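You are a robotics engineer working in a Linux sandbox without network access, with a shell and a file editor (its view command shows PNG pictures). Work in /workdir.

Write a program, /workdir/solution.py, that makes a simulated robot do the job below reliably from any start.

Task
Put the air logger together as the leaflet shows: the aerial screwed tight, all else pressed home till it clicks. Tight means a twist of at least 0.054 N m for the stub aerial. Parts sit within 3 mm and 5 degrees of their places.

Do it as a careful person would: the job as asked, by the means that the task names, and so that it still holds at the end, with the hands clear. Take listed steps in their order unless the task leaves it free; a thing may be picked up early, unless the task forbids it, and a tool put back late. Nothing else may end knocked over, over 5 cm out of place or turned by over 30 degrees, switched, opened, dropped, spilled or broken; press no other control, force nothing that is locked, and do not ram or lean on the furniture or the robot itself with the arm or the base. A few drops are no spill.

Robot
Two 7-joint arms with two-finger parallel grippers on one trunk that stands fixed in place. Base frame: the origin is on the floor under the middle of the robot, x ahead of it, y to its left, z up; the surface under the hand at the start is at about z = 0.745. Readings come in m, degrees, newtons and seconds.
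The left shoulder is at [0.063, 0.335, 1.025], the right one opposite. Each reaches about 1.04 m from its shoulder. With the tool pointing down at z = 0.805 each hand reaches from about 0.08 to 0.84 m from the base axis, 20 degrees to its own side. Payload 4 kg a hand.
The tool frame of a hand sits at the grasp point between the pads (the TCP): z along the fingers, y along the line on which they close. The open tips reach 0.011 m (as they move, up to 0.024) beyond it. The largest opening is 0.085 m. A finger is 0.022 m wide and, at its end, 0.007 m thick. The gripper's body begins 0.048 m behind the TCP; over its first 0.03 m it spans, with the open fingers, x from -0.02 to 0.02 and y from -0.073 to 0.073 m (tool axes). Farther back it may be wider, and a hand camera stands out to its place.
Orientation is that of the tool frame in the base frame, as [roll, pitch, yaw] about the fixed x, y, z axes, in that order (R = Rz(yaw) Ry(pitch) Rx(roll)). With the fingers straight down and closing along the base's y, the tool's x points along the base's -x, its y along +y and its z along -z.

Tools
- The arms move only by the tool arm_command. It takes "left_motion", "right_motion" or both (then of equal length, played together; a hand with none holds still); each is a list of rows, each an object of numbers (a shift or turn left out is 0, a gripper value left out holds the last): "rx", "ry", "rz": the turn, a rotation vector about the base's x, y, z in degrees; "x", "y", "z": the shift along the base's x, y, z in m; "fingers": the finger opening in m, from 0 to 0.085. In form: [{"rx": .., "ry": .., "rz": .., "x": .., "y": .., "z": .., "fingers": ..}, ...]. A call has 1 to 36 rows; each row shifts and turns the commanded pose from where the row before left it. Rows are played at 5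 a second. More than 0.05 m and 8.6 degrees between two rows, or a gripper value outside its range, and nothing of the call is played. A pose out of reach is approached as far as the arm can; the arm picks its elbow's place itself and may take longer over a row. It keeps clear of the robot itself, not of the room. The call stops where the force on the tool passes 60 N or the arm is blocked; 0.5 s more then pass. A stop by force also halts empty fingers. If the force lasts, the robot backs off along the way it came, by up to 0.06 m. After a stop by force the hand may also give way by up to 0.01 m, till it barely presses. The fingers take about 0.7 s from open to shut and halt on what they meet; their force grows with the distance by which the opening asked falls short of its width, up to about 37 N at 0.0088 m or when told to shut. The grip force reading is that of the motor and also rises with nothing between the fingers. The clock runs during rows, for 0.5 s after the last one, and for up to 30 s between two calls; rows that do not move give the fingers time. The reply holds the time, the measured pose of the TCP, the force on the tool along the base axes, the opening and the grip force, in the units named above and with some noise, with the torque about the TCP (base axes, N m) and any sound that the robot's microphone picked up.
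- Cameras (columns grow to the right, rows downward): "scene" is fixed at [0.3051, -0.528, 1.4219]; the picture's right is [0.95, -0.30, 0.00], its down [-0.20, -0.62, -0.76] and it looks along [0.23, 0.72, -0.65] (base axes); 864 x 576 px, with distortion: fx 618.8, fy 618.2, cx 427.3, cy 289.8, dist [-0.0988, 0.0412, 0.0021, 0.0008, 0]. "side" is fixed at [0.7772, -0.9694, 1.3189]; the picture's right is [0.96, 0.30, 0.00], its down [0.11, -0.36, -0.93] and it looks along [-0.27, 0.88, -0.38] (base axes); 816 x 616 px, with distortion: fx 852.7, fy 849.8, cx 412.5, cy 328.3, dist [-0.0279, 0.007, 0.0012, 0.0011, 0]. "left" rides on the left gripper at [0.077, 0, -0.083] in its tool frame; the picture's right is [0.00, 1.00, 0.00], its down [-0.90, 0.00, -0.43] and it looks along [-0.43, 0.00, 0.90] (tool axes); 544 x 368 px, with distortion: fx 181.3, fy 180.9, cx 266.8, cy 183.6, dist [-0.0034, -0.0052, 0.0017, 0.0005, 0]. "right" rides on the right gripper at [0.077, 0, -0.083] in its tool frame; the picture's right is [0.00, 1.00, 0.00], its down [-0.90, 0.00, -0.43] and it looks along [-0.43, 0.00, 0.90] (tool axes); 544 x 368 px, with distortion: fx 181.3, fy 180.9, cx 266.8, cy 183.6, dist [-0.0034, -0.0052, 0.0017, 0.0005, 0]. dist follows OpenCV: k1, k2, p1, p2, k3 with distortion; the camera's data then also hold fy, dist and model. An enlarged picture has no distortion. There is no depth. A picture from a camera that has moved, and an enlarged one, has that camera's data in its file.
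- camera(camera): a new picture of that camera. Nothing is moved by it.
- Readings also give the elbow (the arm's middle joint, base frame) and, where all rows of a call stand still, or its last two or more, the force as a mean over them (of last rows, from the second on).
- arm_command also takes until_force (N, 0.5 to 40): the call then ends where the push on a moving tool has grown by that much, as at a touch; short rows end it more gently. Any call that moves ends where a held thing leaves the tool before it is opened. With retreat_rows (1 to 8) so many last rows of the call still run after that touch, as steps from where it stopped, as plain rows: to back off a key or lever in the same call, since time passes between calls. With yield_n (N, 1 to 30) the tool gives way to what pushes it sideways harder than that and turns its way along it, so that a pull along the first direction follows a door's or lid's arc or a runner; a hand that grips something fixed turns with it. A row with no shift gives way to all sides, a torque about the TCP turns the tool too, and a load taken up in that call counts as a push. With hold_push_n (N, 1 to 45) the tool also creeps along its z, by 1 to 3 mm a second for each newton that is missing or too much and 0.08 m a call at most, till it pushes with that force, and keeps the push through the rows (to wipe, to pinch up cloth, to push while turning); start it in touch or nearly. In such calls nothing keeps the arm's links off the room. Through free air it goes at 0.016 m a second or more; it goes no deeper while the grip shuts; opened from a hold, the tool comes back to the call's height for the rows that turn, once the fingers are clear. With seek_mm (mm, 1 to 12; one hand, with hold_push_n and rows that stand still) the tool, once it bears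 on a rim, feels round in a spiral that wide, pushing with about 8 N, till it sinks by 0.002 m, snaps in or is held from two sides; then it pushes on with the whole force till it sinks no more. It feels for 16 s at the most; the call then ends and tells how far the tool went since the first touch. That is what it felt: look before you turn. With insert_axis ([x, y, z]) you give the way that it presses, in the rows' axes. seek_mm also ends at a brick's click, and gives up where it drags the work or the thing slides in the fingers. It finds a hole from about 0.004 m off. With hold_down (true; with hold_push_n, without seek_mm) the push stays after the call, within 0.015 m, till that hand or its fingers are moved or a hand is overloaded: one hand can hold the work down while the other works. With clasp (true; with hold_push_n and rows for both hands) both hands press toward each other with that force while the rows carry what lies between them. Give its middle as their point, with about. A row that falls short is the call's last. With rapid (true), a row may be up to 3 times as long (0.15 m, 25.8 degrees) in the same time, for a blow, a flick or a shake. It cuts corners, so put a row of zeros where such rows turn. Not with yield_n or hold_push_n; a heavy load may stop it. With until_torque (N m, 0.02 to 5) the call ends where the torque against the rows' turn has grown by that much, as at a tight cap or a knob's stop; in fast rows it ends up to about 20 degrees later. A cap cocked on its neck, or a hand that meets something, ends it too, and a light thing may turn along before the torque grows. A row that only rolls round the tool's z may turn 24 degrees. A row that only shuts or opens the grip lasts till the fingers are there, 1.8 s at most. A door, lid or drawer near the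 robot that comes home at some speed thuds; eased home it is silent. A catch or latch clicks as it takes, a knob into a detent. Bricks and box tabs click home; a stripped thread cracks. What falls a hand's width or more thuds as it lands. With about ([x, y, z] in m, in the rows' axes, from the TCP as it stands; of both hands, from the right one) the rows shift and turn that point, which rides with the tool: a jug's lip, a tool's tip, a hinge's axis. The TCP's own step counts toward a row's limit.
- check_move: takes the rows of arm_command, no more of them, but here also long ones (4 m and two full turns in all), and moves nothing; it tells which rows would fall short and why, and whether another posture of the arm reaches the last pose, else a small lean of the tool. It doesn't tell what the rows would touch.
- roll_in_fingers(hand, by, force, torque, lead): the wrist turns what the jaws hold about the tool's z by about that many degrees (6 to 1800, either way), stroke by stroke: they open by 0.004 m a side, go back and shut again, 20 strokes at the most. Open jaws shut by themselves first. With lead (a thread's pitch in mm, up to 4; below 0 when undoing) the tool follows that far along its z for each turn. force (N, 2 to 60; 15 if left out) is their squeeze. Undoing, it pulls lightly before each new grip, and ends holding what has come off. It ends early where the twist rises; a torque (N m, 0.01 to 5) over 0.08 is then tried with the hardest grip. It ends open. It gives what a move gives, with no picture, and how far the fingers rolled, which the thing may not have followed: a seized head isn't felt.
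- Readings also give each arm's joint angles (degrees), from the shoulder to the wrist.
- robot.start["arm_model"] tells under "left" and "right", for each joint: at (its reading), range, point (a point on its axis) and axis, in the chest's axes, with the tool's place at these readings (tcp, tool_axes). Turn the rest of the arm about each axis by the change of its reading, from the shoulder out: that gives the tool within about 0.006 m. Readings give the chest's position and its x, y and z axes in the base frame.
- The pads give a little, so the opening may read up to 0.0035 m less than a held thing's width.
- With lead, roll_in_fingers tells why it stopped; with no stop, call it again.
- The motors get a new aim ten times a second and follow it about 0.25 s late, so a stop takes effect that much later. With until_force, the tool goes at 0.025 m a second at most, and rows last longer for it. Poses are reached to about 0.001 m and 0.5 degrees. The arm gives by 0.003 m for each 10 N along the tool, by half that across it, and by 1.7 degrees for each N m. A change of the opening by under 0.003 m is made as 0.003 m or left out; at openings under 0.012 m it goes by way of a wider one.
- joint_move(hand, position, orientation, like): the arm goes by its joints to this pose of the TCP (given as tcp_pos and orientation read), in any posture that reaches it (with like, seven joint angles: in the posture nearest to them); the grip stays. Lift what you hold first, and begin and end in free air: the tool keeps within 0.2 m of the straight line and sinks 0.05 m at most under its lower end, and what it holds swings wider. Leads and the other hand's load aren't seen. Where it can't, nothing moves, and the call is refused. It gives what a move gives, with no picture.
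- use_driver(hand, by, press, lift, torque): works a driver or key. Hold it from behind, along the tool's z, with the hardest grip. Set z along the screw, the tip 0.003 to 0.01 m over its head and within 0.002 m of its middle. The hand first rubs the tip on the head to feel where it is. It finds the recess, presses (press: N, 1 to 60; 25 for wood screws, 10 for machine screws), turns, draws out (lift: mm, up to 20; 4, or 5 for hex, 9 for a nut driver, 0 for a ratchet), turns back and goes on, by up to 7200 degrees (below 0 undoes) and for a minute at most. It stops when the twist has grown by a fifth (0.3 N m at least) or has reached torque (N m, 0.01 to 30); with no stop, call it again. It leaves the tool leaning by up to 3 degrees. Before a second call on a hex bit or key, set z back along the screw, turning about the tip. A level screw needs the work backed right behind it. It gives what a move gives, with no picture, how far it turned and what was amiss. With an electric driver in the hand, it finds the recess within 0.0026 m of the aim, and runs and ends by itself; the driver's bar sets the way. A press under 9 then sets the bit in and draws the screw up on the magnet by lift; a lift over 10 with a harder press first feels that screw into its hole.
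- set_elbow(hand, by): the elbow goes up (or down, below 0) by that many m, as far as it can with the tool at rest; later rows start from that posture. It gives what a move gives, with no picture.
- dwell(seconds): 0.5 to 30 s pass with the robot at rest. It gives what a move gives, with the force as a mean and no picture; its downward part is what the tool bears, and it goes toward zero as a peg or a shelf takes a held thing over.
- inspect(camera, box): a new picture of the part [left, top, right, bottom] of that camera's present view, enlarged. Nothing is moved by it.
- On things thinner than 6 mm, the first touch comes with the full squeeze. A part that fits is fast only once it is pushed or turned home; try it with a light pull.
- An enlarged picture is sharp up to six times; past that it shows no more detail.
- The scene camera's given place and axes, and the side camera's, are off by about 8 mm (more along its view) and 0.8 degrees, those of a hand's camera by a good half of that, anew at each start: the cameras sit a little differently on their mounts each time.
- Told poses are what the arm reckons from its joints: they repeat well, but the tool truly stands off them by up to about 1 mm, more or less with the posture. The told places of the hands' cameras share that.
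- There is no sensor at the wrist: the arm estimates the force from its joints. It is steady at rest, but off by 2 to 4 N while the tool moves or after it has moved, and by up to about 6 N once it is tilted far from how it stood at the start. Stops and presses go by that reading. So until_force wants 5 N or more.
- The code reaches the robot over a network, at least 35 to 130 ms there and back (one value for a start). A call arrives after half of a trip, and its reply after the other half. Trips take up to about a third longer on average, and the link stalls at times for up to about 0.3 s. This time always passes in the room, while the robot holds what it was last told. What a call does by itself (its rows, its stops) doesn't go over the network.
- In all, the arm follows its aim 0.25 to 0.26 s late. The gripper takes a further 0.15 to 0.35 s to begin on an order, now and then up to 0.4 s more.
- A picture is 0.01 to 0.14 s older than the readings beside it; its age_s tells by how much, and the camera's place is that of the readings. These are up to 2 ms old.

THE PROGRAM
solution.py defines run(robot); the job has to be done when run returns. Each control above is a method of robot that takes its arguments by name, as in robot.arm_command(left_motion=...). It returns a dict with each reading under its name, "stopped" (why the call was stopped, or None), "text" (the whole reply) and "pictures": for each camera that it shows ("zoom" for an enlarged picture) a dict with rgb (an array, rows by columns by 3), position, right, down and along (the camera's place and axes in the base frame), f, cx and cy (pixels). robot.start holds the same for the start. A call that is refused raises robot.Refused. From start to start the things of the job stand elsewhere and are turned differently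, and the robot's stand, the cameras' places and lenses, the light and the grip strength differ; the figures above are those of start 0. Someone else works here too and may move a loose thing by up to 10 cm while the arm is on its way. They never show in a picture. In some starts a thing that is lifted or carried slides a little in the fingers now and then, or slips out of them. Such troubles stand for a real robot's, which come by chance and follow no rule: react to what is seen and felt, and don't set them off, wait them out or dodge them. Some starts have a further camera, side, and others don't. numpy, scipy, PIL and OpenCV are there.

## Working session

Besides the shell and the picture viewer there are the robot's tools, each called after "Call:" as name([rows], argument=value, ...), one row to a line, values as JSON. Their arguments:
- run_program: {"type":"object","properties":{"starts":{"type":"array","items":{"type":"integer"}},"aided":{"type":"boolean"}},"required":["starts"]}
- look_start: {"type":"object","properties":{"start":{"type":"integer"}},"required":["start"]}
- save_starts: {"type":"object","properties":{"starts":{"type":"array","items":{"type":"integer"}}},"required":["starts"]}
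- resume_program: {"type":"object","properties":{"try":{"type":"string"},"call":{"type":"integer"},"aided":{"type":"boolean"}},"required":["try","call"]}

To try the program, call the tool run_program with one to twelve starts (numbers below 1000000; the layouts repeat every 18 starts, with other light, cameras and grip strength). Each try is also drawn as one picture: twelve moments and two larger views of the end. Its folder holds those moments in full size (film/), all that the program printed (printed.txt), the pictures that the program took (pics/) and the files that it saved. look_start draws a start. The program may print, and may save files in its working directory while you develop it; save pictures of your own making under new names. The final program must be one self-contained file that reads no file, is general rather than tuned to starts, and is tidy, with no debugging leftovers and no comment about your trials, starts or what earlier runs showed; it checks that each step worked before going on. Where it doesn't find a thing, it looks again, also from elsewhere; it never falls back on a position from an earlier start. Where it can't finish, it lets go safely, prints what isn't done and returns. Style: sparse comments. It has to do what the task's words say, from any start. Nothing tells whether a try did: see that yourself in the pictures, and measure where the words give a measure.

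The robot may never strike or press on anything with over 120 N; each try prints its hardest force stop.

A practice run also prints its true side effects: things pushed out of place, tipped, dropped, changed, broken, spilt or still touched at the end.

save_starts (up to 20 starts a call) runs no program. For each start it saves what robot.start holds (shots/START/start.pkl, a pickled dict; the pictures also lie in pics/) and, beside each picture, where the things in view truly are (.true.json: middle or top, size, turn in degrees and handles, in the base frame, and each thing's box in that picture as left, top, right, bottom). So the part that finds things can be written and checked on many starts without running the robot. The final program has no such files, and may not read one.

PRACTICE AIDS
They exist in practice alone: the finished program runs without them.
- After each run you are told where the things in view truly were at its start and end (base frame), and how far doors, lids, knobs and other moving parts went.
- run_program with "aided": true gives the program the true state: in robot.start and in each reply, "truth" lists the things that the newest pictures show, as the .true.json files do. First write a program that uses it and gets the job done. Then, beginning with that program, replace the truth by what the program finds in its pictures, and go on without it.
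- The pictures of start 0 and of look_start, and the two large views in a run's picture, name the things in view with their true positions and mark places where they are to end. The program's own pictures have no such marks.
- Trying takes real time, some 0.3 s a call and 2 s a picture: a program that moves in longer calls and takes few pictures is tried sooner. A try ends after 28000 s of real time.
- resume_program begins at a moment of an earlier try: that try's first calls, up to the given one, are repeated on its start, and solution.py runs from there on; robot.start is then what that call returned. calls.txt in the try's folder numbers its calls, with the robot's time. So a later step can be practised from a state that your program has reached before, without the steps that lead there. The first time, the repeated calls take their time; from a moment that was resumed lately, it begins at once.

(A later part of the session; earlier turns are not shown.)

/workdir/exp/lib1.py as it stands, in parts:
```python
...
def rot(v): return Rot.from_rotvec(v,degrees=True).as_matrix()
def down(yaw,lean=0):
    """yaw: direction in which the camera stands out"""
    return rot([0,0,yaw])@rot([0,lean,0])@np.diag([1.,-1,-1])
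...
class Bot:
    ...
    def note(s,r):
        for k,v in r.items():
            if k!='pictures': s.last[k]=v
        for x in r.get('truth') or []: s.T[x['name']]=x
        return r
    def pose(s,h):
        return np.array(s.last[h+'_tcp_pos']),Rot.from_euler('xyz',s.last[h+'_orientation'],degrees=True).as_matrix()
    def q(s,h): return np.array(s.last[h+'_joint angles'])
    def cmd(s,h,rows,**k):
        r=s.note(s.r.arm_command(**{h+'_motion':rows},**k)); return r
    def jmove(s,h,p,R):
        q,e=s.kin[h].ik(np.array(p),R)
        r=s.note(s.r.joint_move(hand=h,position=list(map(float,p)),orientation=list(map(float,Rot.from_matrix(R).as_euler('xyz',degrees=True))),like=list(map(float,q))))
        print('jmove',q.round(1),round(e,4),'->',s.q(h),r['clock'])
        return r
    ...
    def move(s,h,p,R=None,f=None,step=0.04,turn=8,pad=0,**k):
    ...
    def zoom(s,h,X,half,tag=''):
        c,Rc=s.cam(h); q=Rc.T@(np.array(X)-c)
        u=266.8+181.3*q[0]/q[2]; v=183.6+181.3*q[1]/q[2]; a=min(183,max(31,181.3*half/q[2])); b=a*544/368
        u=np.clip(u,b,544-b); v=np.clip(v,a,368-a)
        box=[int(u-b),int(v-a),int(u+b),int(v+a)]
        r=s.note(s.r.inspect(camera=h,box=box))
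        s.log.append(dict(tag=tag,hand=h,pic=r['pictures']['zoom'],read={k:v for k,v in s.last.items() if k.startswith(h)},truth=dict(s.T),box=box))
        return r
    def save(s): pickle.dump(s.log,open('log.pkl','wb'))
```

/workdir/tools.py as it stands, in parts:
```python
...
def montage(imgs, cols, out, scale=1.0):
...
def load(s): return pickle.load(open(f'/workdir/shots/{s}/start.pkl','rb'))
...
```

```bash
cd /workdir; sed -E "s/'stopped in row [0-9]+ \(left hand\)': .*//; s/the commanded pose now lies on the row's line, as far along as the tool got//; s/the commanded pose is now the measured one//; s/'size'[^]]*\],//g" runs/006_start0/printed.txt | cut -c1-330; python3 -c "
from tools import *
import glob
L=pickle.load(open('runs/006_start0/log.pkl','rb'))
g=lambda im:(255*(im/230.).clip(0,1)**0.7).astype(np.uint8)
side=[np.array(Image.open(f).convert('RGB')) for f in sorted(glob.glob('runs/006_start0/pics/*zoom.png'))]
side=[cv2.resize(s,(544,371),interpolation=cv2.INTER_AREA) for s in side if s.shape[1]>600]
ims=[]
for k in range(7): ims+=[g(L[5*k+i]['pic']['rgb']) for i in (0,1,3,4)]+[g(side[k])]
montage(ims,5,'pics/m.png',0.7)
"
```

```text
jmove [ -4.2  -1.6   0.  107.5   0.   74.1   4.2] 0.0001 -> [  4.2  -2.    8.1 107.8   0.2  74.    3.8] 7.3
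jmove [ 11.4  14.9   0.   97.9  -0.   67.2 -11.4] 0.0 -> [ 13.3  14.9   2.5  97.9  -0.8  67.1 -10.8] 15.5
battery pack down [0.3478, 0.227, 0.773] [-179.8, -0.2, -1.1] F [0.0, 0.6, 1.0] T [0.07, 0.04, -0.06] open 0.0624 0.1 {'stopped': None, 'clock': 19.6}
grip [0.3474, 0.2271, 0.7736] [-179.8, -0.2, -1.1] F [0.0, 0.8, 0.6] T [-0.01, 0.03, -0.01] open 0.042 36.2 {'stopped': None, 'clock': 21.5}
over [0.5954, 0.2483, 0.8796] [179.8, -0.3, 30.6] F [-1.1, 0.6, 0.2] T [0.12, 0.02, -0.06] open 0.042 36.7 {'stopped': None, 'clock': 25.0}
near [0.5957, 0.2476, 0.8021] [-179.9, -0.1, 30.5] F [0.3, 1.2, -1.4] T [-0.21, 0.14, -0.1] open 0.042 36.7 {'stopped': None, 'clock': 26.4}
err [ 0.0523 -0.4486  0.8961]
err [-0.0477  0.2514 -0.9039]
touch [0.5955, 0.2482, 0.7851] [179.7, 0.3, 31.0] F [-0.7, 0.5, 1.0] T [0.03, -0.09, -0.02] open 0.042 37.2 {'stopped': "stopped in row 8 (left hand): the force on the tool changed by as much as was asked; ", 'clock': 29.7, 
height over seat 0.0038960553633218334
seek [0.5921, 0.2467, 0.7809] [-179.7, -0.1, 31.0] F [-2.1, 0.5, 0.1] T [0.03, -0.22, -0.02] open 0.042 37.1 {'stopped': 'stopped in row 5 (left hand): it sank and bears again, or is held from two sides; ', 'clock': 33.9, 'the left tool went since the first touch': [-0.0036, -0.0018, -0.0041], 'heard': 'snap', 
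height over seat -0.00030394463667814814
open [0.5932, 0.2461, 0.7808] [-179.7, -0.1, 31.0] F [-1.3, -0.6, -1.2] T [0.08, -0.24, -0.03] open 0.054 0.2 {'stopped': None, 'clock': 35.1}
{'name': 'battery pack', 'centre': [0.593, 0.246, 0.761],  'yaw': 31.0, 'tilt': 0, 'foot_top_z': [0.753, 0.77]} {'name': 'logger base', 'centre': [0.546, 0.218, 0.768],  'yaw': -149.0, 'tilt': 0, 'foot_top_z': [0.745, 0.791]}
dust sensor down [0.4851, 0.3782, 0.7738] [180.0, -0.3, -10.9] F [-1.0, -0.2, 0.6] T [0.09, -0.23, 0.03] open 0.0567 0.0 {'stopped': None, 'clock': 41.2}
grip [0.4852, 0.3782, 0.7741] [180.0, -0.4, -11.0] F [-1.0, 0.0, 0.7] T [0.06, -0.24, 0.0] open 0.0359 37.2 {'stopped': None, 'clock': 43.0}
over [0.5639, 0.2289, 0.8793] [-179.8, 0.2, 30.7] F [-0.3, 1.3, 0.3] T [0.05, 0.08, -0.04] open 0.0359 36.7 {'stopped': None, 'clock': 46.4}
near [0.5632, 0.2288, 0.8021] [179.9, -0.1, 30.6] F [0.3, 0.1, 0.8] T [0.11, 0.06, -0.05] open 0.0359 36.4 {'stopped': None, 'clock': 47.9}
err [-0.1866 -0.1314  0.0216]
err [-0.0866 -0.1314  0.2216]
touch [0.5633, 0.2285, 0.7858] [179.9, -0.2, 30.7] F [-0.8, 0.2, 0.9] T [0.19, -0.13, -0.01] open 0.0359 36.9 {'stopped': "stopped in row 8 (left hand): the force on the tool changed by as much as was asked; ", 'clock': 51.3, 
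height over seat 0.0037215916955017983
seek [0.56, 0.2274, 0.7819] [180.0, 0.0, 30.8] F [-1.5, 0.5, -1.5] T [0.0, -0.17, -0.23] open 0.0359 36.5 {'stopped': 'stopped in row 5 (left hand): it sank and bears again, or is held from two sides; ', 'clock': 55.5, 'the left tool went since the first touch': [-0.0034, -0.0012, -0.004], 'heard': 'snap', 
height over seat -0.00017840830449821626
open [0.5603, 0.2278, 0.7822] [179.9, 0.0, 30.7] F [-0.6, 0.7, -1.2] T [-0.04, -0.06, -0.27] open 0.0481 0.1 {'stopped': None, 'clock': 56.8}
{'name': 'dust sensor', 'centre': [0.561, 0.227, 0.761],  'yaw': 31.0, 'tilt': 0, 'foot_top_z': [0.753, 0.769]} {'name': 'logger base', 'centre': [0.545, 0.218, 0.768],  'yaw': -149.0, 'tilt': 0, 'foot_top_z': [0.745, 0.791]}
display module down [0.374, 0.3369, 0.7767] [179.9, 0.1, -75.1] F [-0.4, 0.4, 0.3] T [0.05, -0.17, -0.31] open 0.0481 0.0 {'stopped': None, 'clock': 64.1}
grip [0.374, 0.3369, 0.7767] [179.9, 0.1, -75.1] F [-0.8, 0.3, 0.7] T [0.01, -0.24, -0.28] open 0.026 36.7 {'stopped': None, 'clock': 65.9}
over [0.528, 0.2081, 0.879] [-179.6, -0.4, 30.7] F [-0.7, 1.4, -1.4] T [-0.08, -0.13, 0.03] open 0.026 36.7 {'stopped': None, 'clock': 70.7}
near [0.5284, 0.2089, 0.8048] [179.7, 0.3, 30.6] F [0.3, 0.9, 0.2] T [-0.12, 0.03, -0.04] open 0.026 36.9 {'stopped': None, 'clock': 72.1}
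err [-0.1445  0.6152  0.5631]
err [ 0.3555 -0.4848  0.2631]
touch [0.529, 0.2081, 0.788] [-180.0, -0.1, 30.7] F [-0.5, 0.4, 1.3] T [0.02, 0.02, -0.18] open 0.026 37.0 {'stopped': "stopped in row 8 (left hand): the force on the tool changed by as much as was asked; ", 'clock': 75.5, 
height over seat 0.0037631141868512755
seek [0.5255, 0.2072, 0.7842] [179.9, 0.2, 30.6] F [-0.7, -0.1, 1.1] T [0.06, -0.16, -0.21] open 0.026 36.6 {'stopped': 'stopped in row 5 (left hand): it sank and bears again, or is held from two sides; ', 'clock': 79.9, 'the left tool went since the first touch': [-0.0037, -0.0009, -0.0038], 'heard': 'snap', 
height over seat -3.688581314875011e-05
open [0.5266, 0.2069, 0.7841] [180.0, 0.2, 30.6] F [-0.9, -0.1, 0.3] T [0.06, -0.28, -0.12] open 0.0376 0.1 {'stopped': None, 'clock': 81.1}
{'name': 'display module', 'centre': [0.525, 0.206, 0.764],  'yaw': 31.0, 'tilt': 0, 'foot_top_z': [0.753, 0.776]} {'name': 'logger base', 'centre': [0.544, 0.217, 0.768],  'yaw': -150.0, 'tilt': 0, 'foot_top_z': [0.745, 0.791]}
gas sensor down [0.6869, 0.2328, 0.7765] [-179.9, 0.0, 0.4] F [-0.5, 0.3, 0.0] T [0.01, -0.1, -0.03] open 0.0376 0.1 {'stopped': None, 'clock': 87.0}
grip [0.6869, 0.2328, 0.7767] [-179.9, 0.0, 0.4] F [-0.7, 0.1, 0.1] T [0.06, -0.14, -0.03] open 0.0164 37.0 {'stopped': None, 'clock': 88.3}
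over [0.5008, 0.1924, 0.8799] [180.0, -0.1, 30.8] F [-0.2, 1.3, -0.4] T [-0.08, -0.04, -0.26] open 0.0164 36.7 {'stopped': None, 'clock': 91.3}
near [0.5014, 0.1923, 0.8034] [-180.0, 0.1, 30.7] F [-0.4, -0.1, 0.6] T [0.12, -0.09, -0.1] open 0.0164 37.0 {'stopped': None, 'clock': 92.8}
err [-0.0452  0.0736 -0.56  ]
err [0.1548 0.1736 0.84  ]
touch [0.5025, 0.1923, 0.7881] [-180.0, 0.1, 30.7] F [0.0, 0.9, 1.2] T [-0.14, -0.05, -0.06] open 0.016 36.5 {'stopped': "stopped in row 8 (left hand): the force on the tool changed by as much as was asked; ", 'clock': 96.1, 
height over seat 0.0041400000000000395
seek [0.5007, 0.1942, 0.7818] [179.7, 0.2, 30.9] F [-1.6, 1.2, 0.9] T [0.09, -0.18, -0.09] open 0.016 36.3 {'stopped': 'stopped in row 5 (left hand): it sank and bears again, or is held from two sides; ', 'clock': 104.7, 'the left tool went since the first touch': [-0.0018, 0.0021, -0.0061], 'heard': 'pop, snap', 
height over seat -0.002159999999999933
open [0.5016, 0.1939, 0.7816] [179.6, 0.1, 30.8] F [-1.7, 0.6, -0.4] T [-0.01, -0.3, -0.08] open 0.0288 0.2 {'stopped': None, 'clock': 105.9}
{'name': 'gas sensor', 'centre': [0.501, 0.193, 0.762],  'yaw': -75.0, 'tilt': 0, 'foot_top_z': [0.753, 0.771]} {'name': 'logger base', 'centre': [0.547, 0.219, 0.768],  'yaw': -150.0, 'tilt': 0, 'foot_top_z': [0.745, 0.791]}
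logger cover down [0.4811, 0.0046, 0.7801] [178.4, 0.5, 112.4] F [3.7, 4.3, 13.0] T [0.37, -0.6, 0.19] open 0.0813 9.2 {'stopped': None, 'clock': 113.1}
grip [0.4779, -0.0002, 0.7944] [179.4, 0.8, 111.9] F [-4.0, 6.0, 38.0] T [-0.09, 0.23, -0.04] open 0.03 10.0 {'stopped': None, 'clock': 115.4}
STOP stopped in row 3 (left hand): the held thing left the tool; 
over [0.5473, 0.2198, 0.8801] [179.8, 0.0, 30.6] F [0.6, -0.1, -1.5] T [0.22, -0.02, -0.14] open 0.0 28.0 {'stopped': None, 'clock': 119.1}
near [0.5474, 0.2187, 0.8016] [179.9, 0.0, 30.7] F [-0.9, 0.9, 0.0] T [-0.04, -0.13, -0.02] open 0.0 27.8 {'stopped': None, 'clock': 120.6}
err [-0.0711 -0.8002 -0.6143]
err [0.2289 0.1998 0.4857]
touch [0.548, 0.2197, 0.8006] [179.9, 0.0, 30.7] F [0.6, 0.7, 1.6] T [-0.06, 0.0, -0.02] open 0.0 27.0 {'stopped': "stopped in row 4 (left hand): the force on the tool changed by as much as was asked; ", 'clock': 123.1, 
height over seat 0.02338567474048437
seek [0.5462, 0.2206, 0.7997] [179.9, 2.0, 30.4] F [0.2, -2.7, 7.3] T [-0.17, 0.15, 0.0] open 0.0 27.3 {'stopped': None, 'clock': 140.3, 'the left tool went since the first touch': [-0.0022, 0.0003, -0.0003]}
height over seat 0.02248567474048436
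open [0.5463, 0.2208, 0.7999] [179.9, 2.2, 30.3] F [0.1, 1.4, -0.5] T [0.0, 0.02, -0.03] open 0.0703 0.0 {'stopped': None, 'clock': 142.8}
{'name': 'logger cover', 'centre': [0.47, 0.072, 0.759],  'yaw': -69.0, 'tilt': 0, 'foot_top_z': [0.745, 0.773]} {'name': 'logger base', 'centre': [0.547, 0.219, 0.768],  'yaw': -150.0, 'tilt': 0, 'foot_top_z': [0.745, 0.791]}
inlet cap down [0.5239, -0.1737, 0.7734] [-179.9, 0.1, -0.1] F [-0.5, 0.3, 0.2] T [0.17, -0.02, -0.06] open 0.0473 0.0 {'stopped': None, 'clock': 151.0}
grip [0.5239, -0.1738, 0.7736] [-179.9, 0.1, -0.1] F [-0.6, 0.3, 0.2] T [0.17, -0.04, -0.04] open 0.0273 36.8 {'stopped': None, 'clock': 152.7}
over [0.5628, 0.2287, 0.8797] [179.8, -0.1, 30.5] F [-0.1, 0.3, 0.3] T [0.05, 0.0, -0.21] open 0.0275 37.1 {'stopped': None, 'clock': 157.6}
near [0.5633, 0.2288, 0.8231] [-179.9, 0.0, 30.9] F [0.0, 0.7, -0.7] T [0.09, -0.02, 0.03] open 0.0275 37.0 {'stopped': None, 'clock': 159.0}
err [-0.0866 -0.1314 -0.0379]
err [ 0.6134 -0.3314 -0.2379]
touch [0.5635, 0.229, 0.7969] [-179.9, 0.0, 30.4] F [-0.3, 1.6, 0.4] T [-0.14, 0.15, -0.07] open 0.0275 36.5 {'stopped': "stopped in row 12 (left hand): the force on the tool changed by as much as was asked; ", 'clock': 163.1, 
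height over seat -0.0062378546712802165
seek [0.5662, 0.2309, 0.7958] [-180.0, 0.0, 29.5] F [-6.7, 0.3, 8.1] T [0.11, -0.08, 0.01] open 0.0273 37.0 {'stopped': None, 'clock': 180.3, 'the left tool went since the first touch': [0.0026, 0.0022, -0.001]}
height over seat -0.007337854671280317
open [0.5663, 0.2313, 0.7959] [179.9, -0.1, 29.5] F [-1.8, 0.8, -1.2] T [0.03, -0.19, -0.02] open 0.0393 0.1 {'stopped': None, 'clock': 182.0}
{'name': 'inlet cap', 'centre': [0.567, 0.231, 0.777],  'yaw': -127.0, 'tilt': 0, 'foot_top_z': [0.769, 0.785]} {'name': 'logger base', 'centre': [0.547, 0.219, 0.768],  'yaw': -150.0, 'tilt': 0, 'foot_top_z': [0.745, 0.791]}
menu knob down [0.3486, -0.0638, 0.7717] [180.0, -0.1, 0.2] F [-1.0, -0.5, 0.4] T [0.24, -0.2, -0.03] open 0.0393 0.1 {'stopped': None, 'clock': 190.2}
grip [0.3486, -0.0638, 0.7716] [180.0, -0.1, 0.2] F [-0.9, -0.3, 0.2] T [0.2, -0.17, -0.01] open 0.0195 37.1 {'stopped': None, 'clock': 191.5}
over [0.4844, 0.1824, 0.8791] [-180.0, 0.0, 30.6] F [-1.0, -0.1, 0.1] T [0.1, -0.15, -0.22] open 0.0195 36.9 {'stopped': None, 'clock': 195.4}
near [0.4835, 0.1817, 0.8263] [-179.9, -0.1, 30.6] F [0.0, 0.2, 0.3] T [0.24, -0.14, 0.07] open 0.0195 36.4 {'stopped': None, 'clock': 196.8}
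err [-0.7392 -0.3305 -0.4526]
err [0.2608 0.3695 0.6474]
touch [0.4843, 0.1826, 0.8161] [-179.9, -0.1, 30.6] F [0.1, 0.3, 0.9] T [0.07, -0.07, -0.01] open 0.0195 36.9 {'stopped': "stopped in row 6 (left hand): the force on the tool changed by as much as was asked; ", 'clock': 199.8, 
height over seat 0.009347404844290669
seek [0.4854, 0.1821, 0.8051] [179.8, 0.1, 30.5] F [-1.1, -0.1, 0.0] T [0.11, -0.29, -0.02] open 0.0195 37.2 {'stopped': 'stopped in row 5 (left hand): it sank and bears again, or is held from two sides; ', 'clock': 203.9, 'the left tool went since the first touch': [0.0011, -0.0007, -0.0109], 'heard': 'snap', 
height over seat -0.001652595155709341
open [0.4854, 0.1822, 0.8055] [179.7, 0.1, 30.5] F [-1.6, 0.0, 0.4] T [-0.07, -0.31, -0.07] open 0.0315 0.0 {'stopped': None, 'clock': 205.1}
{'name': 'menu knob', 'centre': [0.486, 0.182, 0.788],  'yaw': -139.0, 'tilt': 0, 'foot_top_z': [0.78, 0.796]} {'name': 'logger base', 'centre': [0.547, 0.218, 0.768],  'yaw': -149.0, 'tilt': 0, 'foot_top_z': [0.745, 0.791]}
```

View /workdir/pics/m.png

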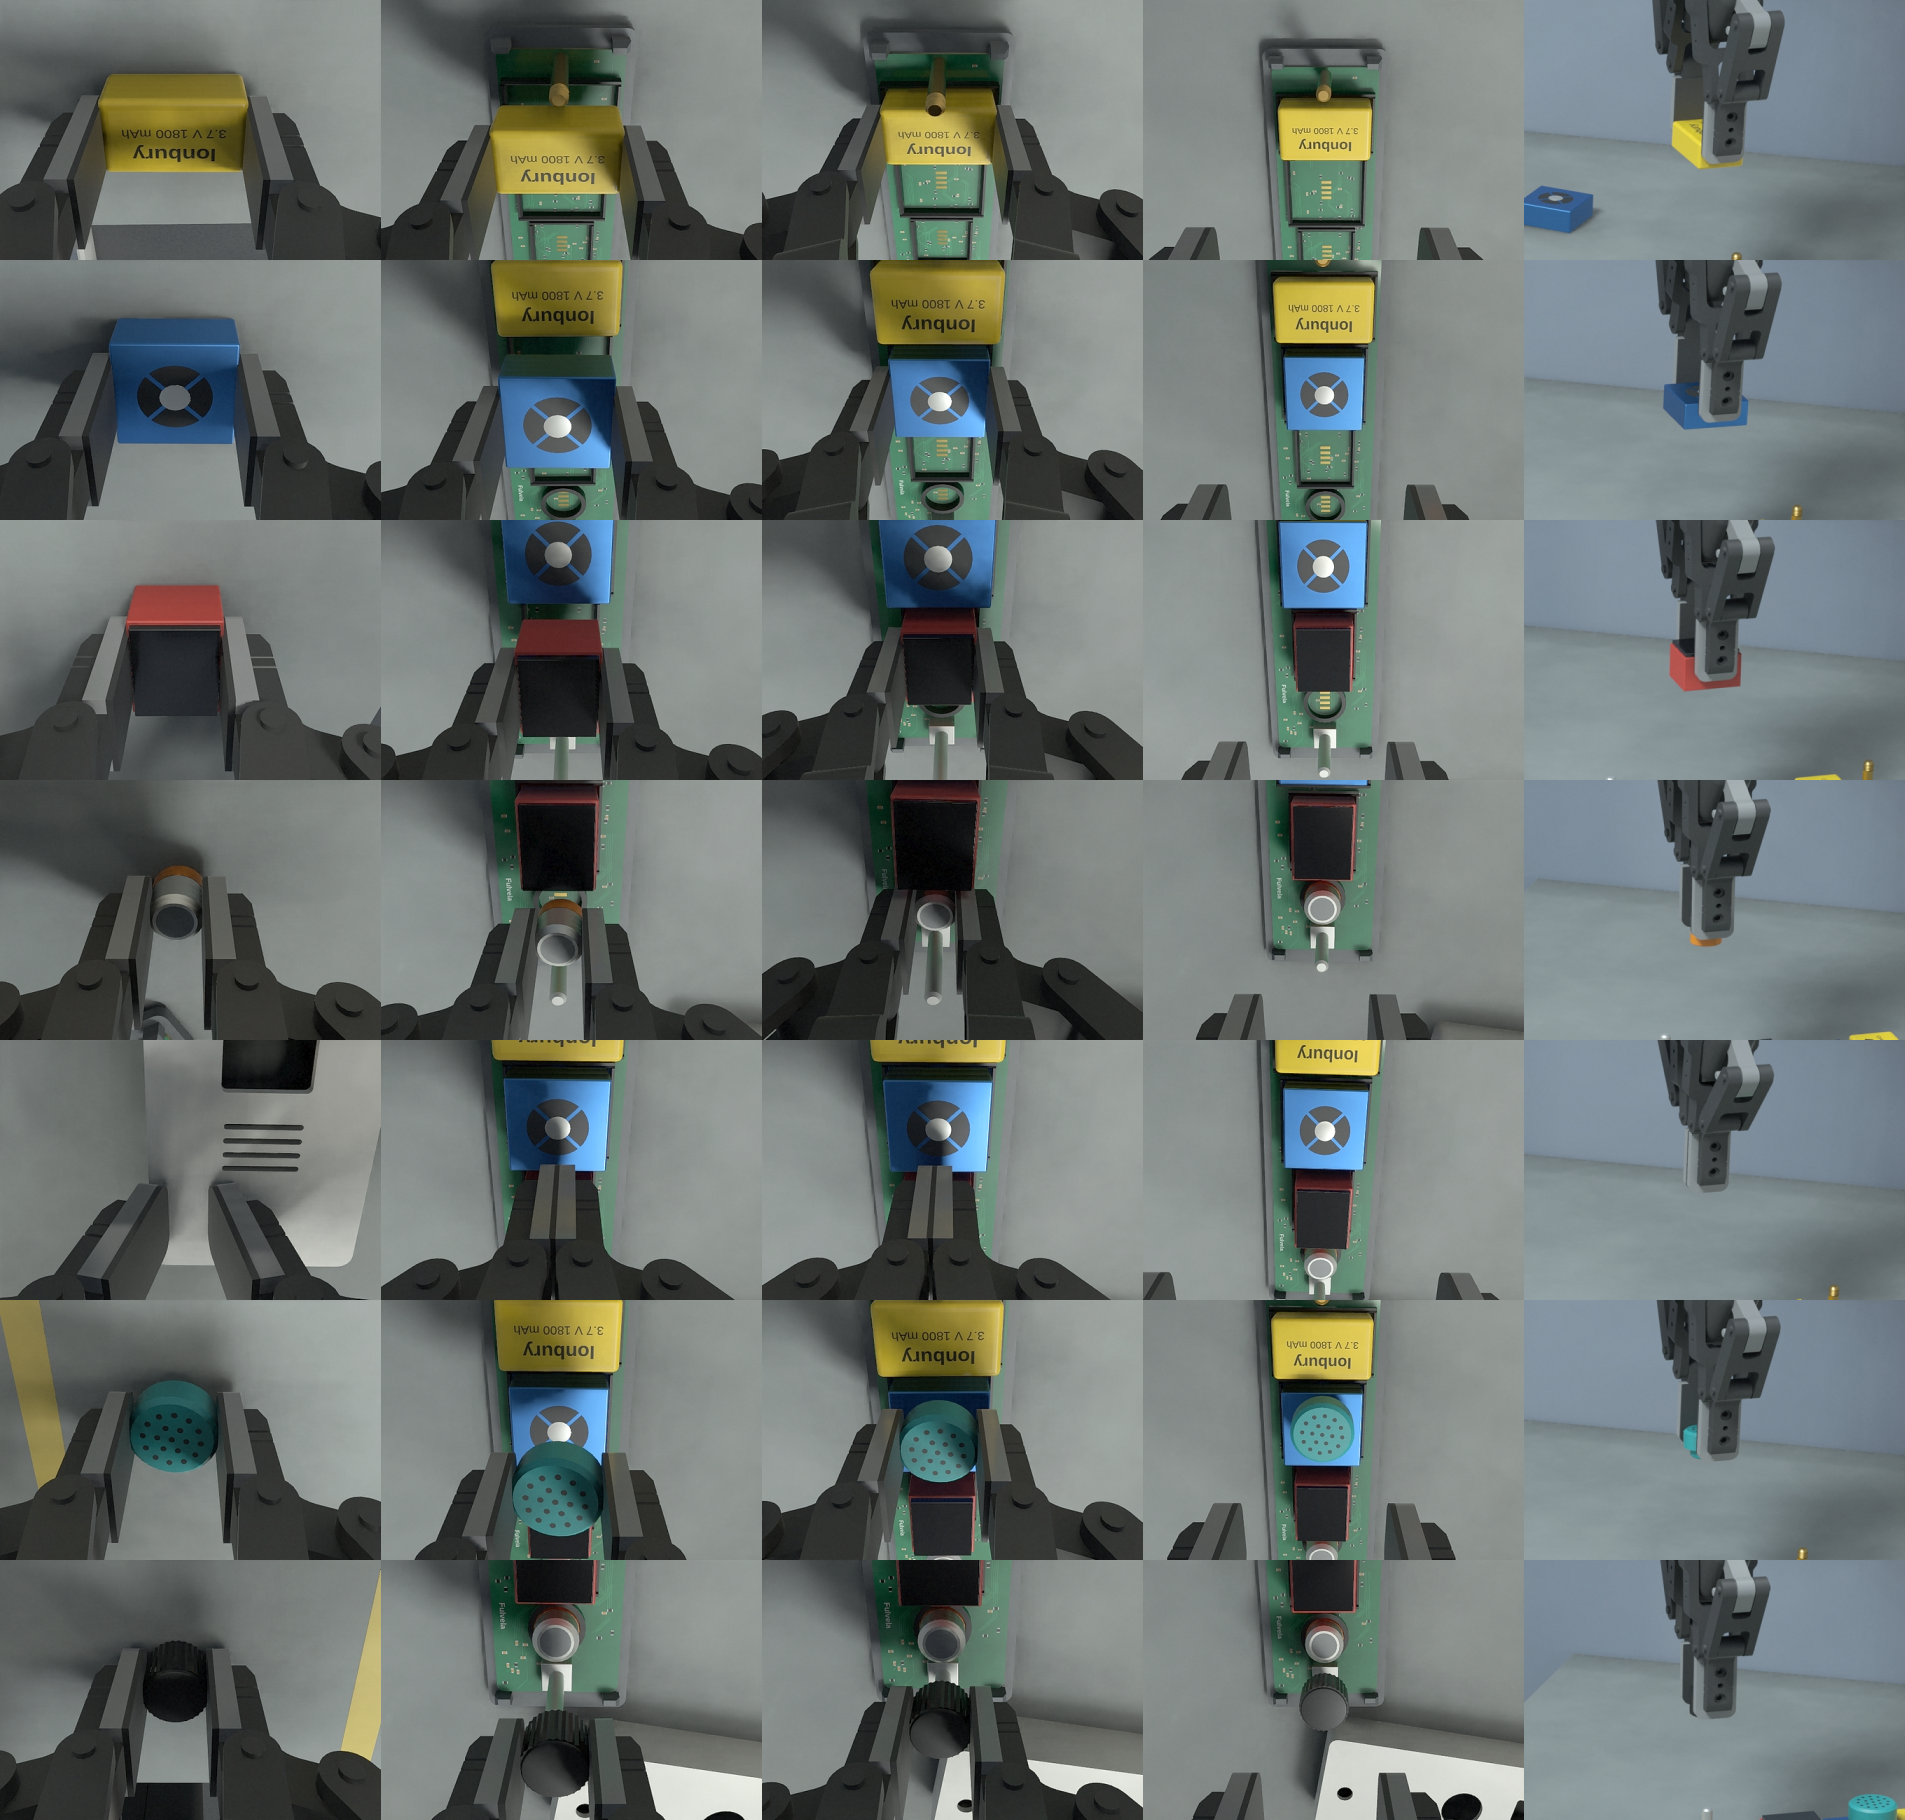

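```bash
cd /workdir; cat exp/lib1.py > solution.py; cat >> solution.py <<'E'
def tip(w):
    return 0.011+0.0135*(1-(w/0.085)**2)
def run(robot):
    b=Bot(robot); h='left'
    b.jmove('right',[0.35,-0.35,1.05],down(0))
    b.jmove(h,[0.45,0.25,1.0],down(0))
    b.note(robot.dwell(seconds=2))
    c,R=b.pose(h); c=c.copy()
    def step(tag,rows,**k):
        for r in rows: c[:]+=[r.get(a,0) for a in 'xyz']
        r=b.cmd(h,rows,**k); p,R1=b.pose(h); print(tag,((p-c)*1000).round(1),Rot.from_matrix(R1@R.T).as_rotvec(degrees=True).round(2),r['left_force'],r['clock'])
    step('move',[{'x':0.03,'z':-0.04}]*4)
    for i in range(5): step('wait',[{}]*3)
    for i in range(6): step('x+.3',[{'x':0.0003}])
    for i in range(6): step('y-.3',[{'y':-0.0003}])
    for i in range(6): step('down',[{'z':-0.002}]*2)
    for i in range(3): step('wait',[{}]*3)
    for i in range(3): step('down uf',[{'z':-0.001}]*5,until_force=8)
    step('move',[{'y':-0.03,'z':0.01}]*4)
    for i in range(3): step('wait',[{}]*3)
    step('down',[{'z':-0.01}]*3)
    for i in range(3): step('wait',[{}]*3)
    step('up',[{'z':0.02}]*3)
    step('down slow',[{'z':-0.002}]*10)
    for i in range(3): step('wait',[{}]*3)
    parts=[('battery pack',0.042,0.007),('display module',0.026,0.008),('dust sensor',0.036,0.007),('gas sensor',0.017,0.007),
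      ('logger cover',0.058,0.008),('inlet cap',0.027,0.006),('menu knob',0.02,0.003),('stub aerial',0.014,0.02)]
    for n,w,zt in parts:
        for k in range(2):
            c=np.array(b.T[n]['centre']); yw=b.T[n]['yaw']
            if n in('gas sensor','inlet cap','menu knob','stub aerial'): yw=0
            b.move(h,[c[0],c[1],0.88],down(yw),f=min(0.085,w+0.02))
            b.zoom(h,c,0.2,'look')
        c=np.array(b.T[n]['centre'])
        zg=0.745+zt+tip(w)
        b.move(h,[c[0],c[1],zg+0.02],down(yw),pad=1)
        b.move(h,[c[0],c[1],zg],down(yw),pad=2,step=0.01)
        r=b.cmd(h,[{'fingers':0}]); print(n,r['left_opening'])
        b.move(h,[c[0],c[1],0.9])
        b.move(h,[0.42,0.1,0.95],down(90))
        b.move(h,[0.42,-0.12,1.05],down(90,100)if 0 else rot([-100,0,0])@down(90))
        p,R=b.pose(h); print(p,R[:,2],b.q(h))
        for cam in ('scene',):
            sc=robot.start['pictures'][cam]; q=np.array([sc['right'],sc['down'],sc['along']])@(p+R[:,2]*0.025-sc['position']); u,v=sc['cx']+sc['f']*q[0]/q[2],sc['cy']+sc['f']*q[1]/q[2]
            a=130 if n=='logger cover' else 50
            r=robot.inspect(camera=cam,box=[int(u-1.5*a),int(v-a),int(u+1.5*a),int(v+a)])
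            b.log.append(dict(tag='under '+n,pic=r['pictures']['zoom'],read=dict(b.last)))
        b.move(h,[0.42,0.1,0.95],down(90))
        b.move(h,[c[0],c[1],0.9],down(yw))
        b.move(h,[c[0],c[1],zg+0.02],down(yw),pad=1)
        b.move(h,[c[0],c[1],zg+0.0005],down(yw),step=0.005,until_force=6)
        b.cmd(h,[{'fingers':w+0.015}])
        b.move(h,[c[0],c[1],0.9])
    b.save()
E
```

```text
(no output)
```

Call:
run_program(starts=[0], aided=true)

```text
start 0: the program ran to its end; ended at 350 s after 191 calls; force stops 0; side effects: none; picture: runs/007_start0/film.png
truly, at the start (base frame, m): logger base middle [0.548, 0.219, 0.768], turned -149.0 degrees; battery pack middle [0.348, 0.227, 0.753], turned -1.0 degrees; dust sensor middle [0.485, 0.378, 0.753], turned -11.0 degrees; display module middle [0.374, 0.337, 0.757], turned -75.0 degrees; gas sensor middle [0.687, 0.233, 0.754], turned -111.0 degrees; logger cover middle [0.473, 0.002, 0.759], turned -68.0 degrees; inlet cap middle [0.524, -0.174, 0.753], turned -155.0 degrees; menu knob middle [0.349, -0.064, 0.753], turned -173.0 degrees; stub aerial middle [0.677, 0.012, 0.79], turned 80.0 degrees; air logger leaflet middle [0.844, 0.129, 0.878], turned -84.0 degrees; aerial holder middle [0.677, 0.012, 0.752], turned -100.0 degrees
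truly, at the end (base frame, m): logger base middle [0.548, 0.219, 0.768], turned -149.0 degrees; battery pack middle [0.353, 0.226, 0.753], turned -1.0 degrees; dust sensor middle [0.373, -0.234, 0.753], turned 129.0 degrees; display module middle [0.383, 0.295, 0.757], turned -48.0 degrees; gas sensor middle [0.688, 0.234, 0.754], turned -111.0 degrees; logger cover middle [0.473, 0.002, 0.759], turned -68.0 degrees; inlet cap middle [0.525, -0.174, 0.753], turned -157.0 degrees; menu knob middle [0.349, -0.065, 0.753], turned -165.0 degrees; stub aerial middle [0.678, 0.011, 0.79], turned 76.0 degrees; aerial holder middle [0.677, 0.012, 0.752], turned -100.0 degrees; air logger leaflet middle [0.844, 0.129, 0.878], turned -84.0 degrees; steel thumb nut middle [0.545, -0.408, 0.849], turned -90.0 degrees; fan guard middle [0.545, -0.45, 0.839], turned -90.0 degrees; dust filter middle [0.545, -0.45, 0.831], turned -90.0 degrees; steel thumb nut middle [0.545, -0.492, 0.849], turned -90.0 degrees; fan shroud middle [0.545, -0.45, 0.822], turned -90.0 degrees
e is now the measured one
STOP stopped in row 2 (left hand): the arm was blocked (upper arm on something outside); the commanded pose is now the measured one
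STOP stopped in row 2 (left hand): the arm was blocked (upper arm on something outside); the commanded pose is now the measured one
gas sensor 0.0
STOP stopped in row 2 (left hand): the arm was blocked (upper arm on something outside); the commanded pose is now the measured one
STOP stopped in row 3 (left hand): the arm was blocked (upper arm on something outside); the commanded pose is now the measured one
STOP stopped in row 3 (left hand): the arm was blocked (upper arm on something outside); the commanded pose is now the measured one
[ 0.5072 -0.0135  0.9625] [ 0.4524 -0.6185 -0.6425] [ -22.9   61.7  -90.2  120.3  -69.4  -44.2 -105.8]
STOP stopped in row 5 (left hand): the arm was blocked (upper arm on something outside); the commanded pose is now the measured one
STOP stopped in row 3 (left hand): the arm was blocked; the commanded pose is now the measured one
STOP stopped in row 3 (left hand): the arm was blocked (forearm on something outside); the commanded pose is now the measured one
STOP stopped in row 34 (left hand): the force on the tool changed by as much as was asked; the commanded pose now lies on the row's line, as far along as the tool got
logger cover 0.058
STOP stopped in row 25 (left hand): the arm was blocked (forearm on something outside); the commanded pose is now the measured one
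[ 0.4145 -0.0297  1.0018] [-0.5047 -0.7479 -0.4312] [ -20.5   81.4  -95.9   85.6 -155.9  -64.7   11.8]
inlet cap 0.0273
STOP stopped in row 24 (left hand): the arm was blocked (forearm on something outside); the commanded pose is now the measured one
[ 0.4121 -0.0319  1.0009] [-0.5001 -0.7519 -0.4295] [ -20.5   82.   -96.5   86.4 -154.9  -64.    11.1]
menu knob 0.0195
STOP stopped in row 25 (left hand): the arm was blocked (upper arm on something outside); the commanded pose is now the measured one
[ 0.4146 -0.018   1.0026] [ 0.4763 -0.786  -0.3942] [-24.6  64.3 -94.1 141.8 -35.7 -52.9 -37.3]
stub aerial 0.012
STOP stopped in row 25 (left hand): the arm was blocked (forearm on something outside); the commanded pose is now the measured one
[ 0.4123 -0.0326  1.0011] [-0.5016 -0.7541 -0.4238] [ -20.6   81.2  -95.1   86.3 -156.9  -63.4   13.1]
STOP stopped in row 5 (left hand): the force on the tool changed by as much as was asked; the commanded pose now lies on the row's line, as far along as the tool got
```

```bash
cd /workdir; cut -c1-150 runs/007_start0/printed.txt | head -62; python3 -c "
from tools import *
L=pickle.load(open('runs/007_start0/log.pkl','rb'))
g=lambda im:(255*(im/230.).clip(0,1)**0.7).astype(np.uint8)
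montage([g(l['pic']['rgb']) for l in L if l['tag'].startswith('under')],3,'pics/m.png',0.6)
"
```

```text
jmove [ -4.2  -1.6   0.  107.5   0.   74.1   4.2] 0.0001 -> [  4.2  -2.    8.1 107.8   0.2  74.    3.8] 7.3
jmove [ 11.4  14.9   0.   97.9  -0.   67.2 -11.4] 0.0 -> [ 13.3  14.9   2.5  97.9  -0.8  67.1 -10.8] 15.5
move [0.6 0.4 0.3] [-0.   0.2  0. ] [-1.2, 0.6, 0.4] 19.4
wait [0.2 0.1 0.5] [0. 0. 0.] [-1.2, 0.7, 0.1] 20.6
wait [0.2 0.1 0.4] [0. 0. 0.] [-1.1, 0.7, 0.2] 21.8
wait [0.2 0.1 0.4] [0. 0. 0.] [-1.0, 0.6, 0.1] 22.9
wait [0.2 0.1 0.4] [0. 0. 0.] [-1.2, 0.6, 0.1] 24.1
wait [0.2 0.1 0.4] [0. 0. 0.] [-1.1, 0.7, 0.0] 25.2
x+.3 [-0.1  0.1  0.4] [0. 0. 0.] [-1.1, 0.6, 0.1] 26.0
x+.3 [-0.4  0.1  0.4] [0. 0. 0.] [-1.2, 0.7, 0.1] 26.7
x+.3 [-0.7  0.1  0.4] [0. 0. 0.] [-1.1, 0.7, 0.0] 27.5
x+.3 [-0.2 -0.1  0.4] [0. 0. 0.] [-1.0, 0.9, 0.5] 28.2
x+.3 [-0.5 -0.1  0.4] [0. 0. 0.] [-1.1, 0.9, 0.2] 29.0
x+.3 [-0.8 -0.1  0.4] [0. 0. 0.] [-1.0, 0.9, 0.3] 29.7
y-.3 [-0.8  0.2  0.4] [0. 0. 0.] [-1.0, 0.8, 0.4] 30.5
y-.3 [-0.8  0.5  0.4] [0. 0. 0.] [-1.0, 0.8, 0.4] 31.2
y-.3 [0.1 0.5 0.1] [0. 0. 0.] [-0.9, 0.6, 0.6] 32.0
y-.3 [0.1 0.8 0.1] [0. 0. 0.] [-0.9, 0.7, 0.7] 32.7
y-.3 [-0.1  0.2  0.4] [0. 0. 0.] [0.0, 1.0, 0.5] 33.5
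y-.3 [-0.1  0.5  0.4] [0. 0. 0.] [-0.1, 1.0, 0.5] 34.3
down [-0.1  0.5  0.2] [0. 0. 0.] [0.2, 1.2, 1.2] 35.2
down [ 0.3  0.4 -0.3] [0. 0. 0.] [-0.2, 0.8, 1.2] 36.2
down [-0.6  0.4 -0.2] [0. 0. 0.] [-0.2, 0.3, 1.4] 37.1
down [-0.6  0.3  0. ] [0. 0. 0.] [-1.0, 0.3, 1.5] 38.1
down [-0.3  0.4  0.4] [0. 0. 0.] [-0.4, 0.0, 2.0] 39.0
down [-0.6  0.3  0.3] [0. 0. 0.] [-0.1, 0.3, 1.6] 40.0
wait [-0.6  0.3  0.4] [0. 0. 0.] [-0.2, 0.4, 1.6] 41.1
wait [-0.6  0.3  0.3] [0. 0. 0.] [-0.2, 0.4, 1.6] 42.3
wait [-0.6  0.3  0.3] [0. 0. 0.] [-0.2, 0.3, 1.6] 43.5
down uf [-0.3  0.2 -0.1] [0. 0. 0.] [-0.5, -0.2, 1.5] 45.0
down uf [-0.1 -0.1  0. ] [0. 0. 0.] [-0.2, 0.1, 2.0] 46.6
down uf [-0.3  0.1  0. ] [0. 0. 0.] [0.1, 0.6, 1.7] 48.1
move [0.2 0.8 0.4] [ 0.2 -0.1  0.1] [-0.3, 0.2, -0.3] 49.5
wait [-0.3  0.2  0.2] [0. 0. 0.] [-0.7, 0.2, -0.1] 50.6
wait [-0.3  0.3  0.2] [0. 0. 0.] [-0.7, 0.3, -0.1] 51.8
wait [-0.3  0.2  0.2] [0. 0. 0.] [-0.7, 0.2, -0.1] 52.9
down [-0.4 -0.2  0.2] [0. 0. 0.] [-0.5, 0.0, 0.8] 54.1
wait [-0.3 -0.1  0.3] [0. 0. 0.] [-0.7, 0.0, 1.0] 55.2
wait [-0.3 -0.1  0.2] [0. 0. 0.] [-0.5, 0.2, 0.9] 56.4
wait [-0.3 -0.2  0.2] [0. 0. 0.] [-0.5, 0.0, 1.0] 57.6
up [-0.1  0.3  0.6] [ 0.  -0.1  0. ] [0.1, 1.0, -1.7] 58.7
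down slow [-0.5 -0.  -0.4] [0. 0. 0.] [-0.1, 0.1, 2.1] 61.3
wait [-0.4 -0.2  0.1] [0. 0. 0.] [-0.1, 0.1, 2.0] 62.4
wait [-0.5 -0.2  0. ] [0. 0. 0.] [-0.2, 0.1, 2.1] 63.6
wait [-0.5 -0.2  0. ] [0. 0. 0.] [-0.2, 0.0, 2.0] 64.7
battery pack 0.042
[ 0.421  -0.1204  1.0485] [ 0.0074 -0.9839  0.1787] [  11.8   50.6  -14.4  117.8 -110.6   85.5   -8. ]
STOP stopped in row 4 (left hand): the force on the tool changed by as much as was asked; the commanded pose now lies on the row's line, as far along 
display module 0.026
[ 0.4195 -0.1212  1.0512] [ 0.0042 -0.9848  0.1735] [   9.6   50.5  -17.7  117.8 -109.9   82.7   -7.9]
STOP stopped in row 20 (left hand): the held thing left the tool; the commanded pose is now the measured one
dust sensor 0.0359
LIMIT -16.00414980948966
[ 0.4201 -0.1202  1.0484] [ 0.0002 -0.9851  0.1719] [ -16.5   72.   -61.7  116.6   79.1  -42.8 -175.2]
LIMIT -75.77125873543918
STOP stopped in row 11 (left hand): the arm was blocked (upper arm on something outside); the commanded pose is now the measured one
LIMIT -39.569665818811444
STOP stopped in row 2 (left hand): the arm was blocked (upper arm on something outside); the commanded pose is now the measured one
LIMIT -28.712074371421494
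LIMIT -9.739081317572627
LIMIT -14.453638499794039
LIMIT -37.350123446648325
```

View /workdir/pics/m.png

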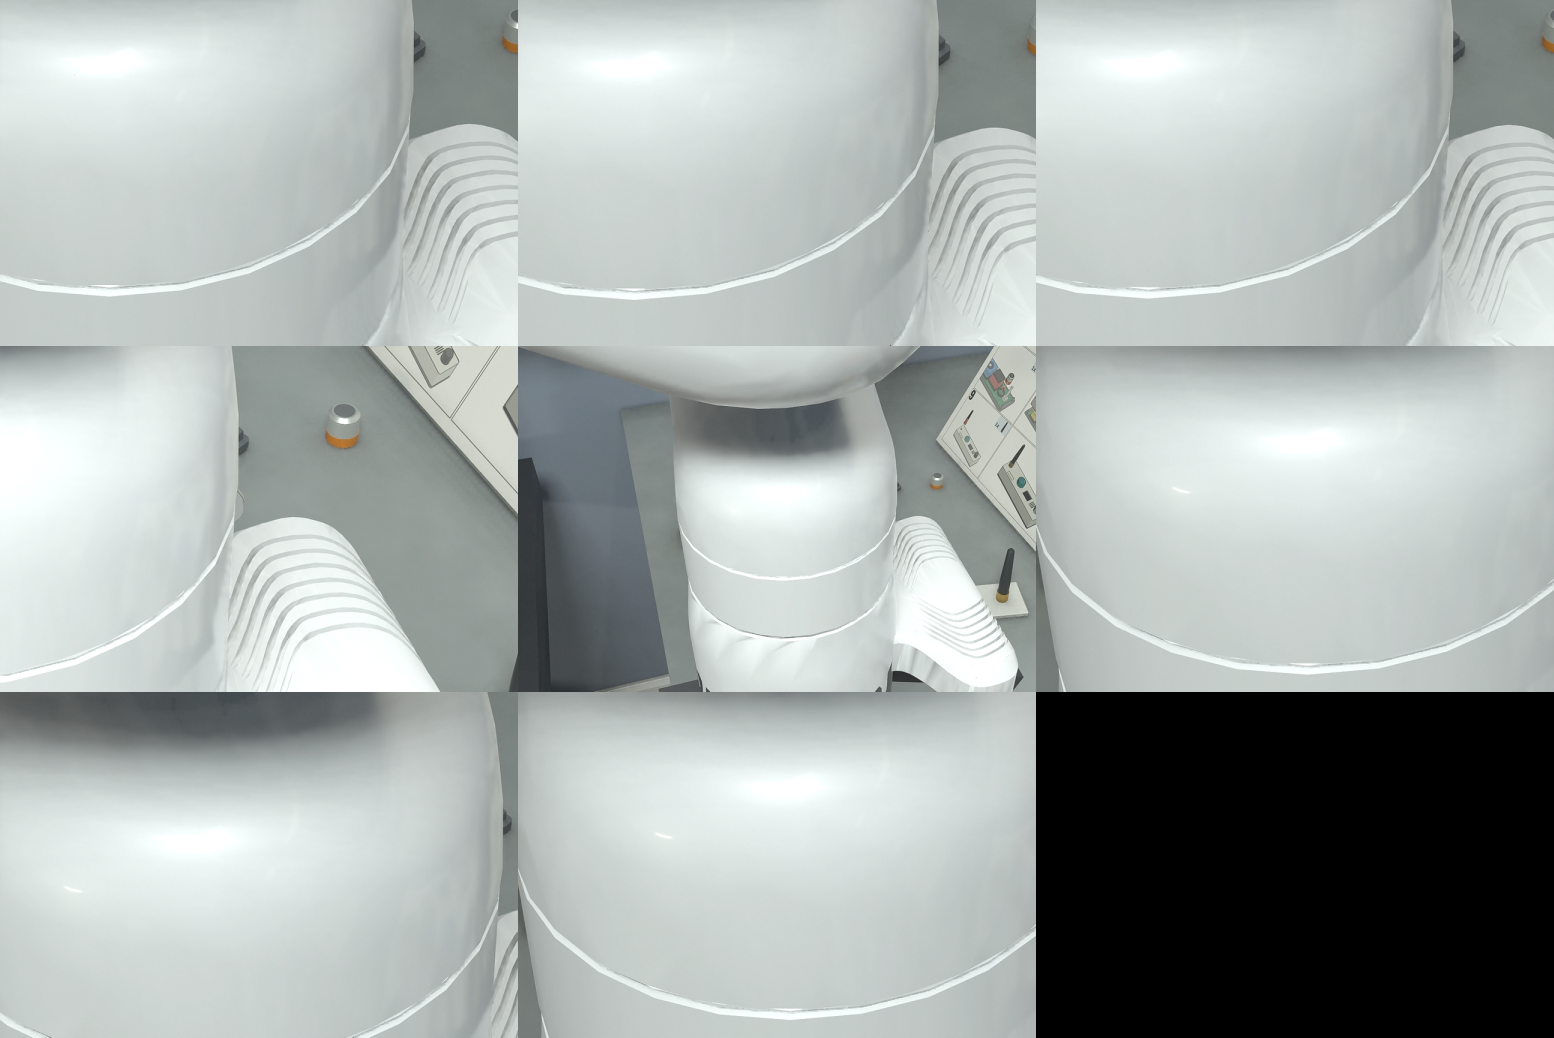

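```bash
cd /workdir; cat exp/lib1.py > solution.py; cat >> solution.py <<'E'
def tip(w):
    return 0.011+0.0135*(1-(w/0.085)**2)
def run(robot):
    b=Bot(robot); h='left'
    b.jmove('right',[0.2,-0.55,1.05],down(-40))
    parts=[('gas sensor',0.017,0.009),('logger cover',0.058,0.008),('inlet cap',0.027,0.007),('menu knob',0.02,0.003),('stub aerial',0.014,0.03),('display module',0.026,0.008),('battery pack',0.042,0.007)]
    for n,w,zt in parts:
        b.jmove(h,[0.45,0.2,1.0],down(0))
        for k in range(2):
            c=np.array(b.T[n]['centre']); yw=b.T[n]['yaw']
            if n in('gas sensor','inlet cap','menu knob','stub aerial'): yw=0
            b.move(h,[c[0],c[1],0.88],down(yw),f=min(0.085,w+0.02))
            b.zoom(h,c,0.2,'look')
        c=np.array(b.T[n]['centre'])
        zg=0.745+zt+tip(w)
        b.move(h,[c[0],c[1],zg+0.02],down(yw),pad=1)
        b.move(h,[c[0],c[1],zg],down(yw),pad=2,step=0.01)
        r=b.cmd(h,[{'fingers':0}]); print(n,r['left_opening'])
        b.move(h,[c[0],c[1],0.9])
        b.move(h,[0.42,0.1,0.95],down(0))
        for ang in (-75,-35):
            b.move(h,[0.45,-0.1,1.0],rot([ang,0,0])@down(0))
            p,R=b.pose(h); print(p,R[:,2],b.q(h))
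            sc=robot.start['pictures']['side']; q=np.array([sc['right'],sc['down'],sc['along']])@(p+R[:,2]*0.03-sc['position']); u,v=sc['cx']+sc['f']*q[0]/q[2],sc['cy']+sc['f']*q[1]/q[2]
            a=85 if n=='logger cover' else 51
            r=robot.inspect(camera='side',box=[int(u-1.33*a),int(v-a),int(u+1.33*a),int(v+a)])
            b.log.append(dict(tag='under '+n,pic=r['pictures']['zoom'],read=dict(b.last)))
        b.move(h,[0.42,0.1,0.95],down(0))
        b.move(h,[c[0],c[1],0.9],down(yw))
        b.move(h,[c[0],c[1],zg+0.02],down(yw),pad=1)
        b.move(h,[c[0],c[1],zg+0.0005],down(yw),step=0.005,until_force=6)
        b.cmd(h,[{'fingers':w+0.015}])
        b.move(h,[c[0],c[1],0.9])
    b.save()
E
```

```text
(no output)
```

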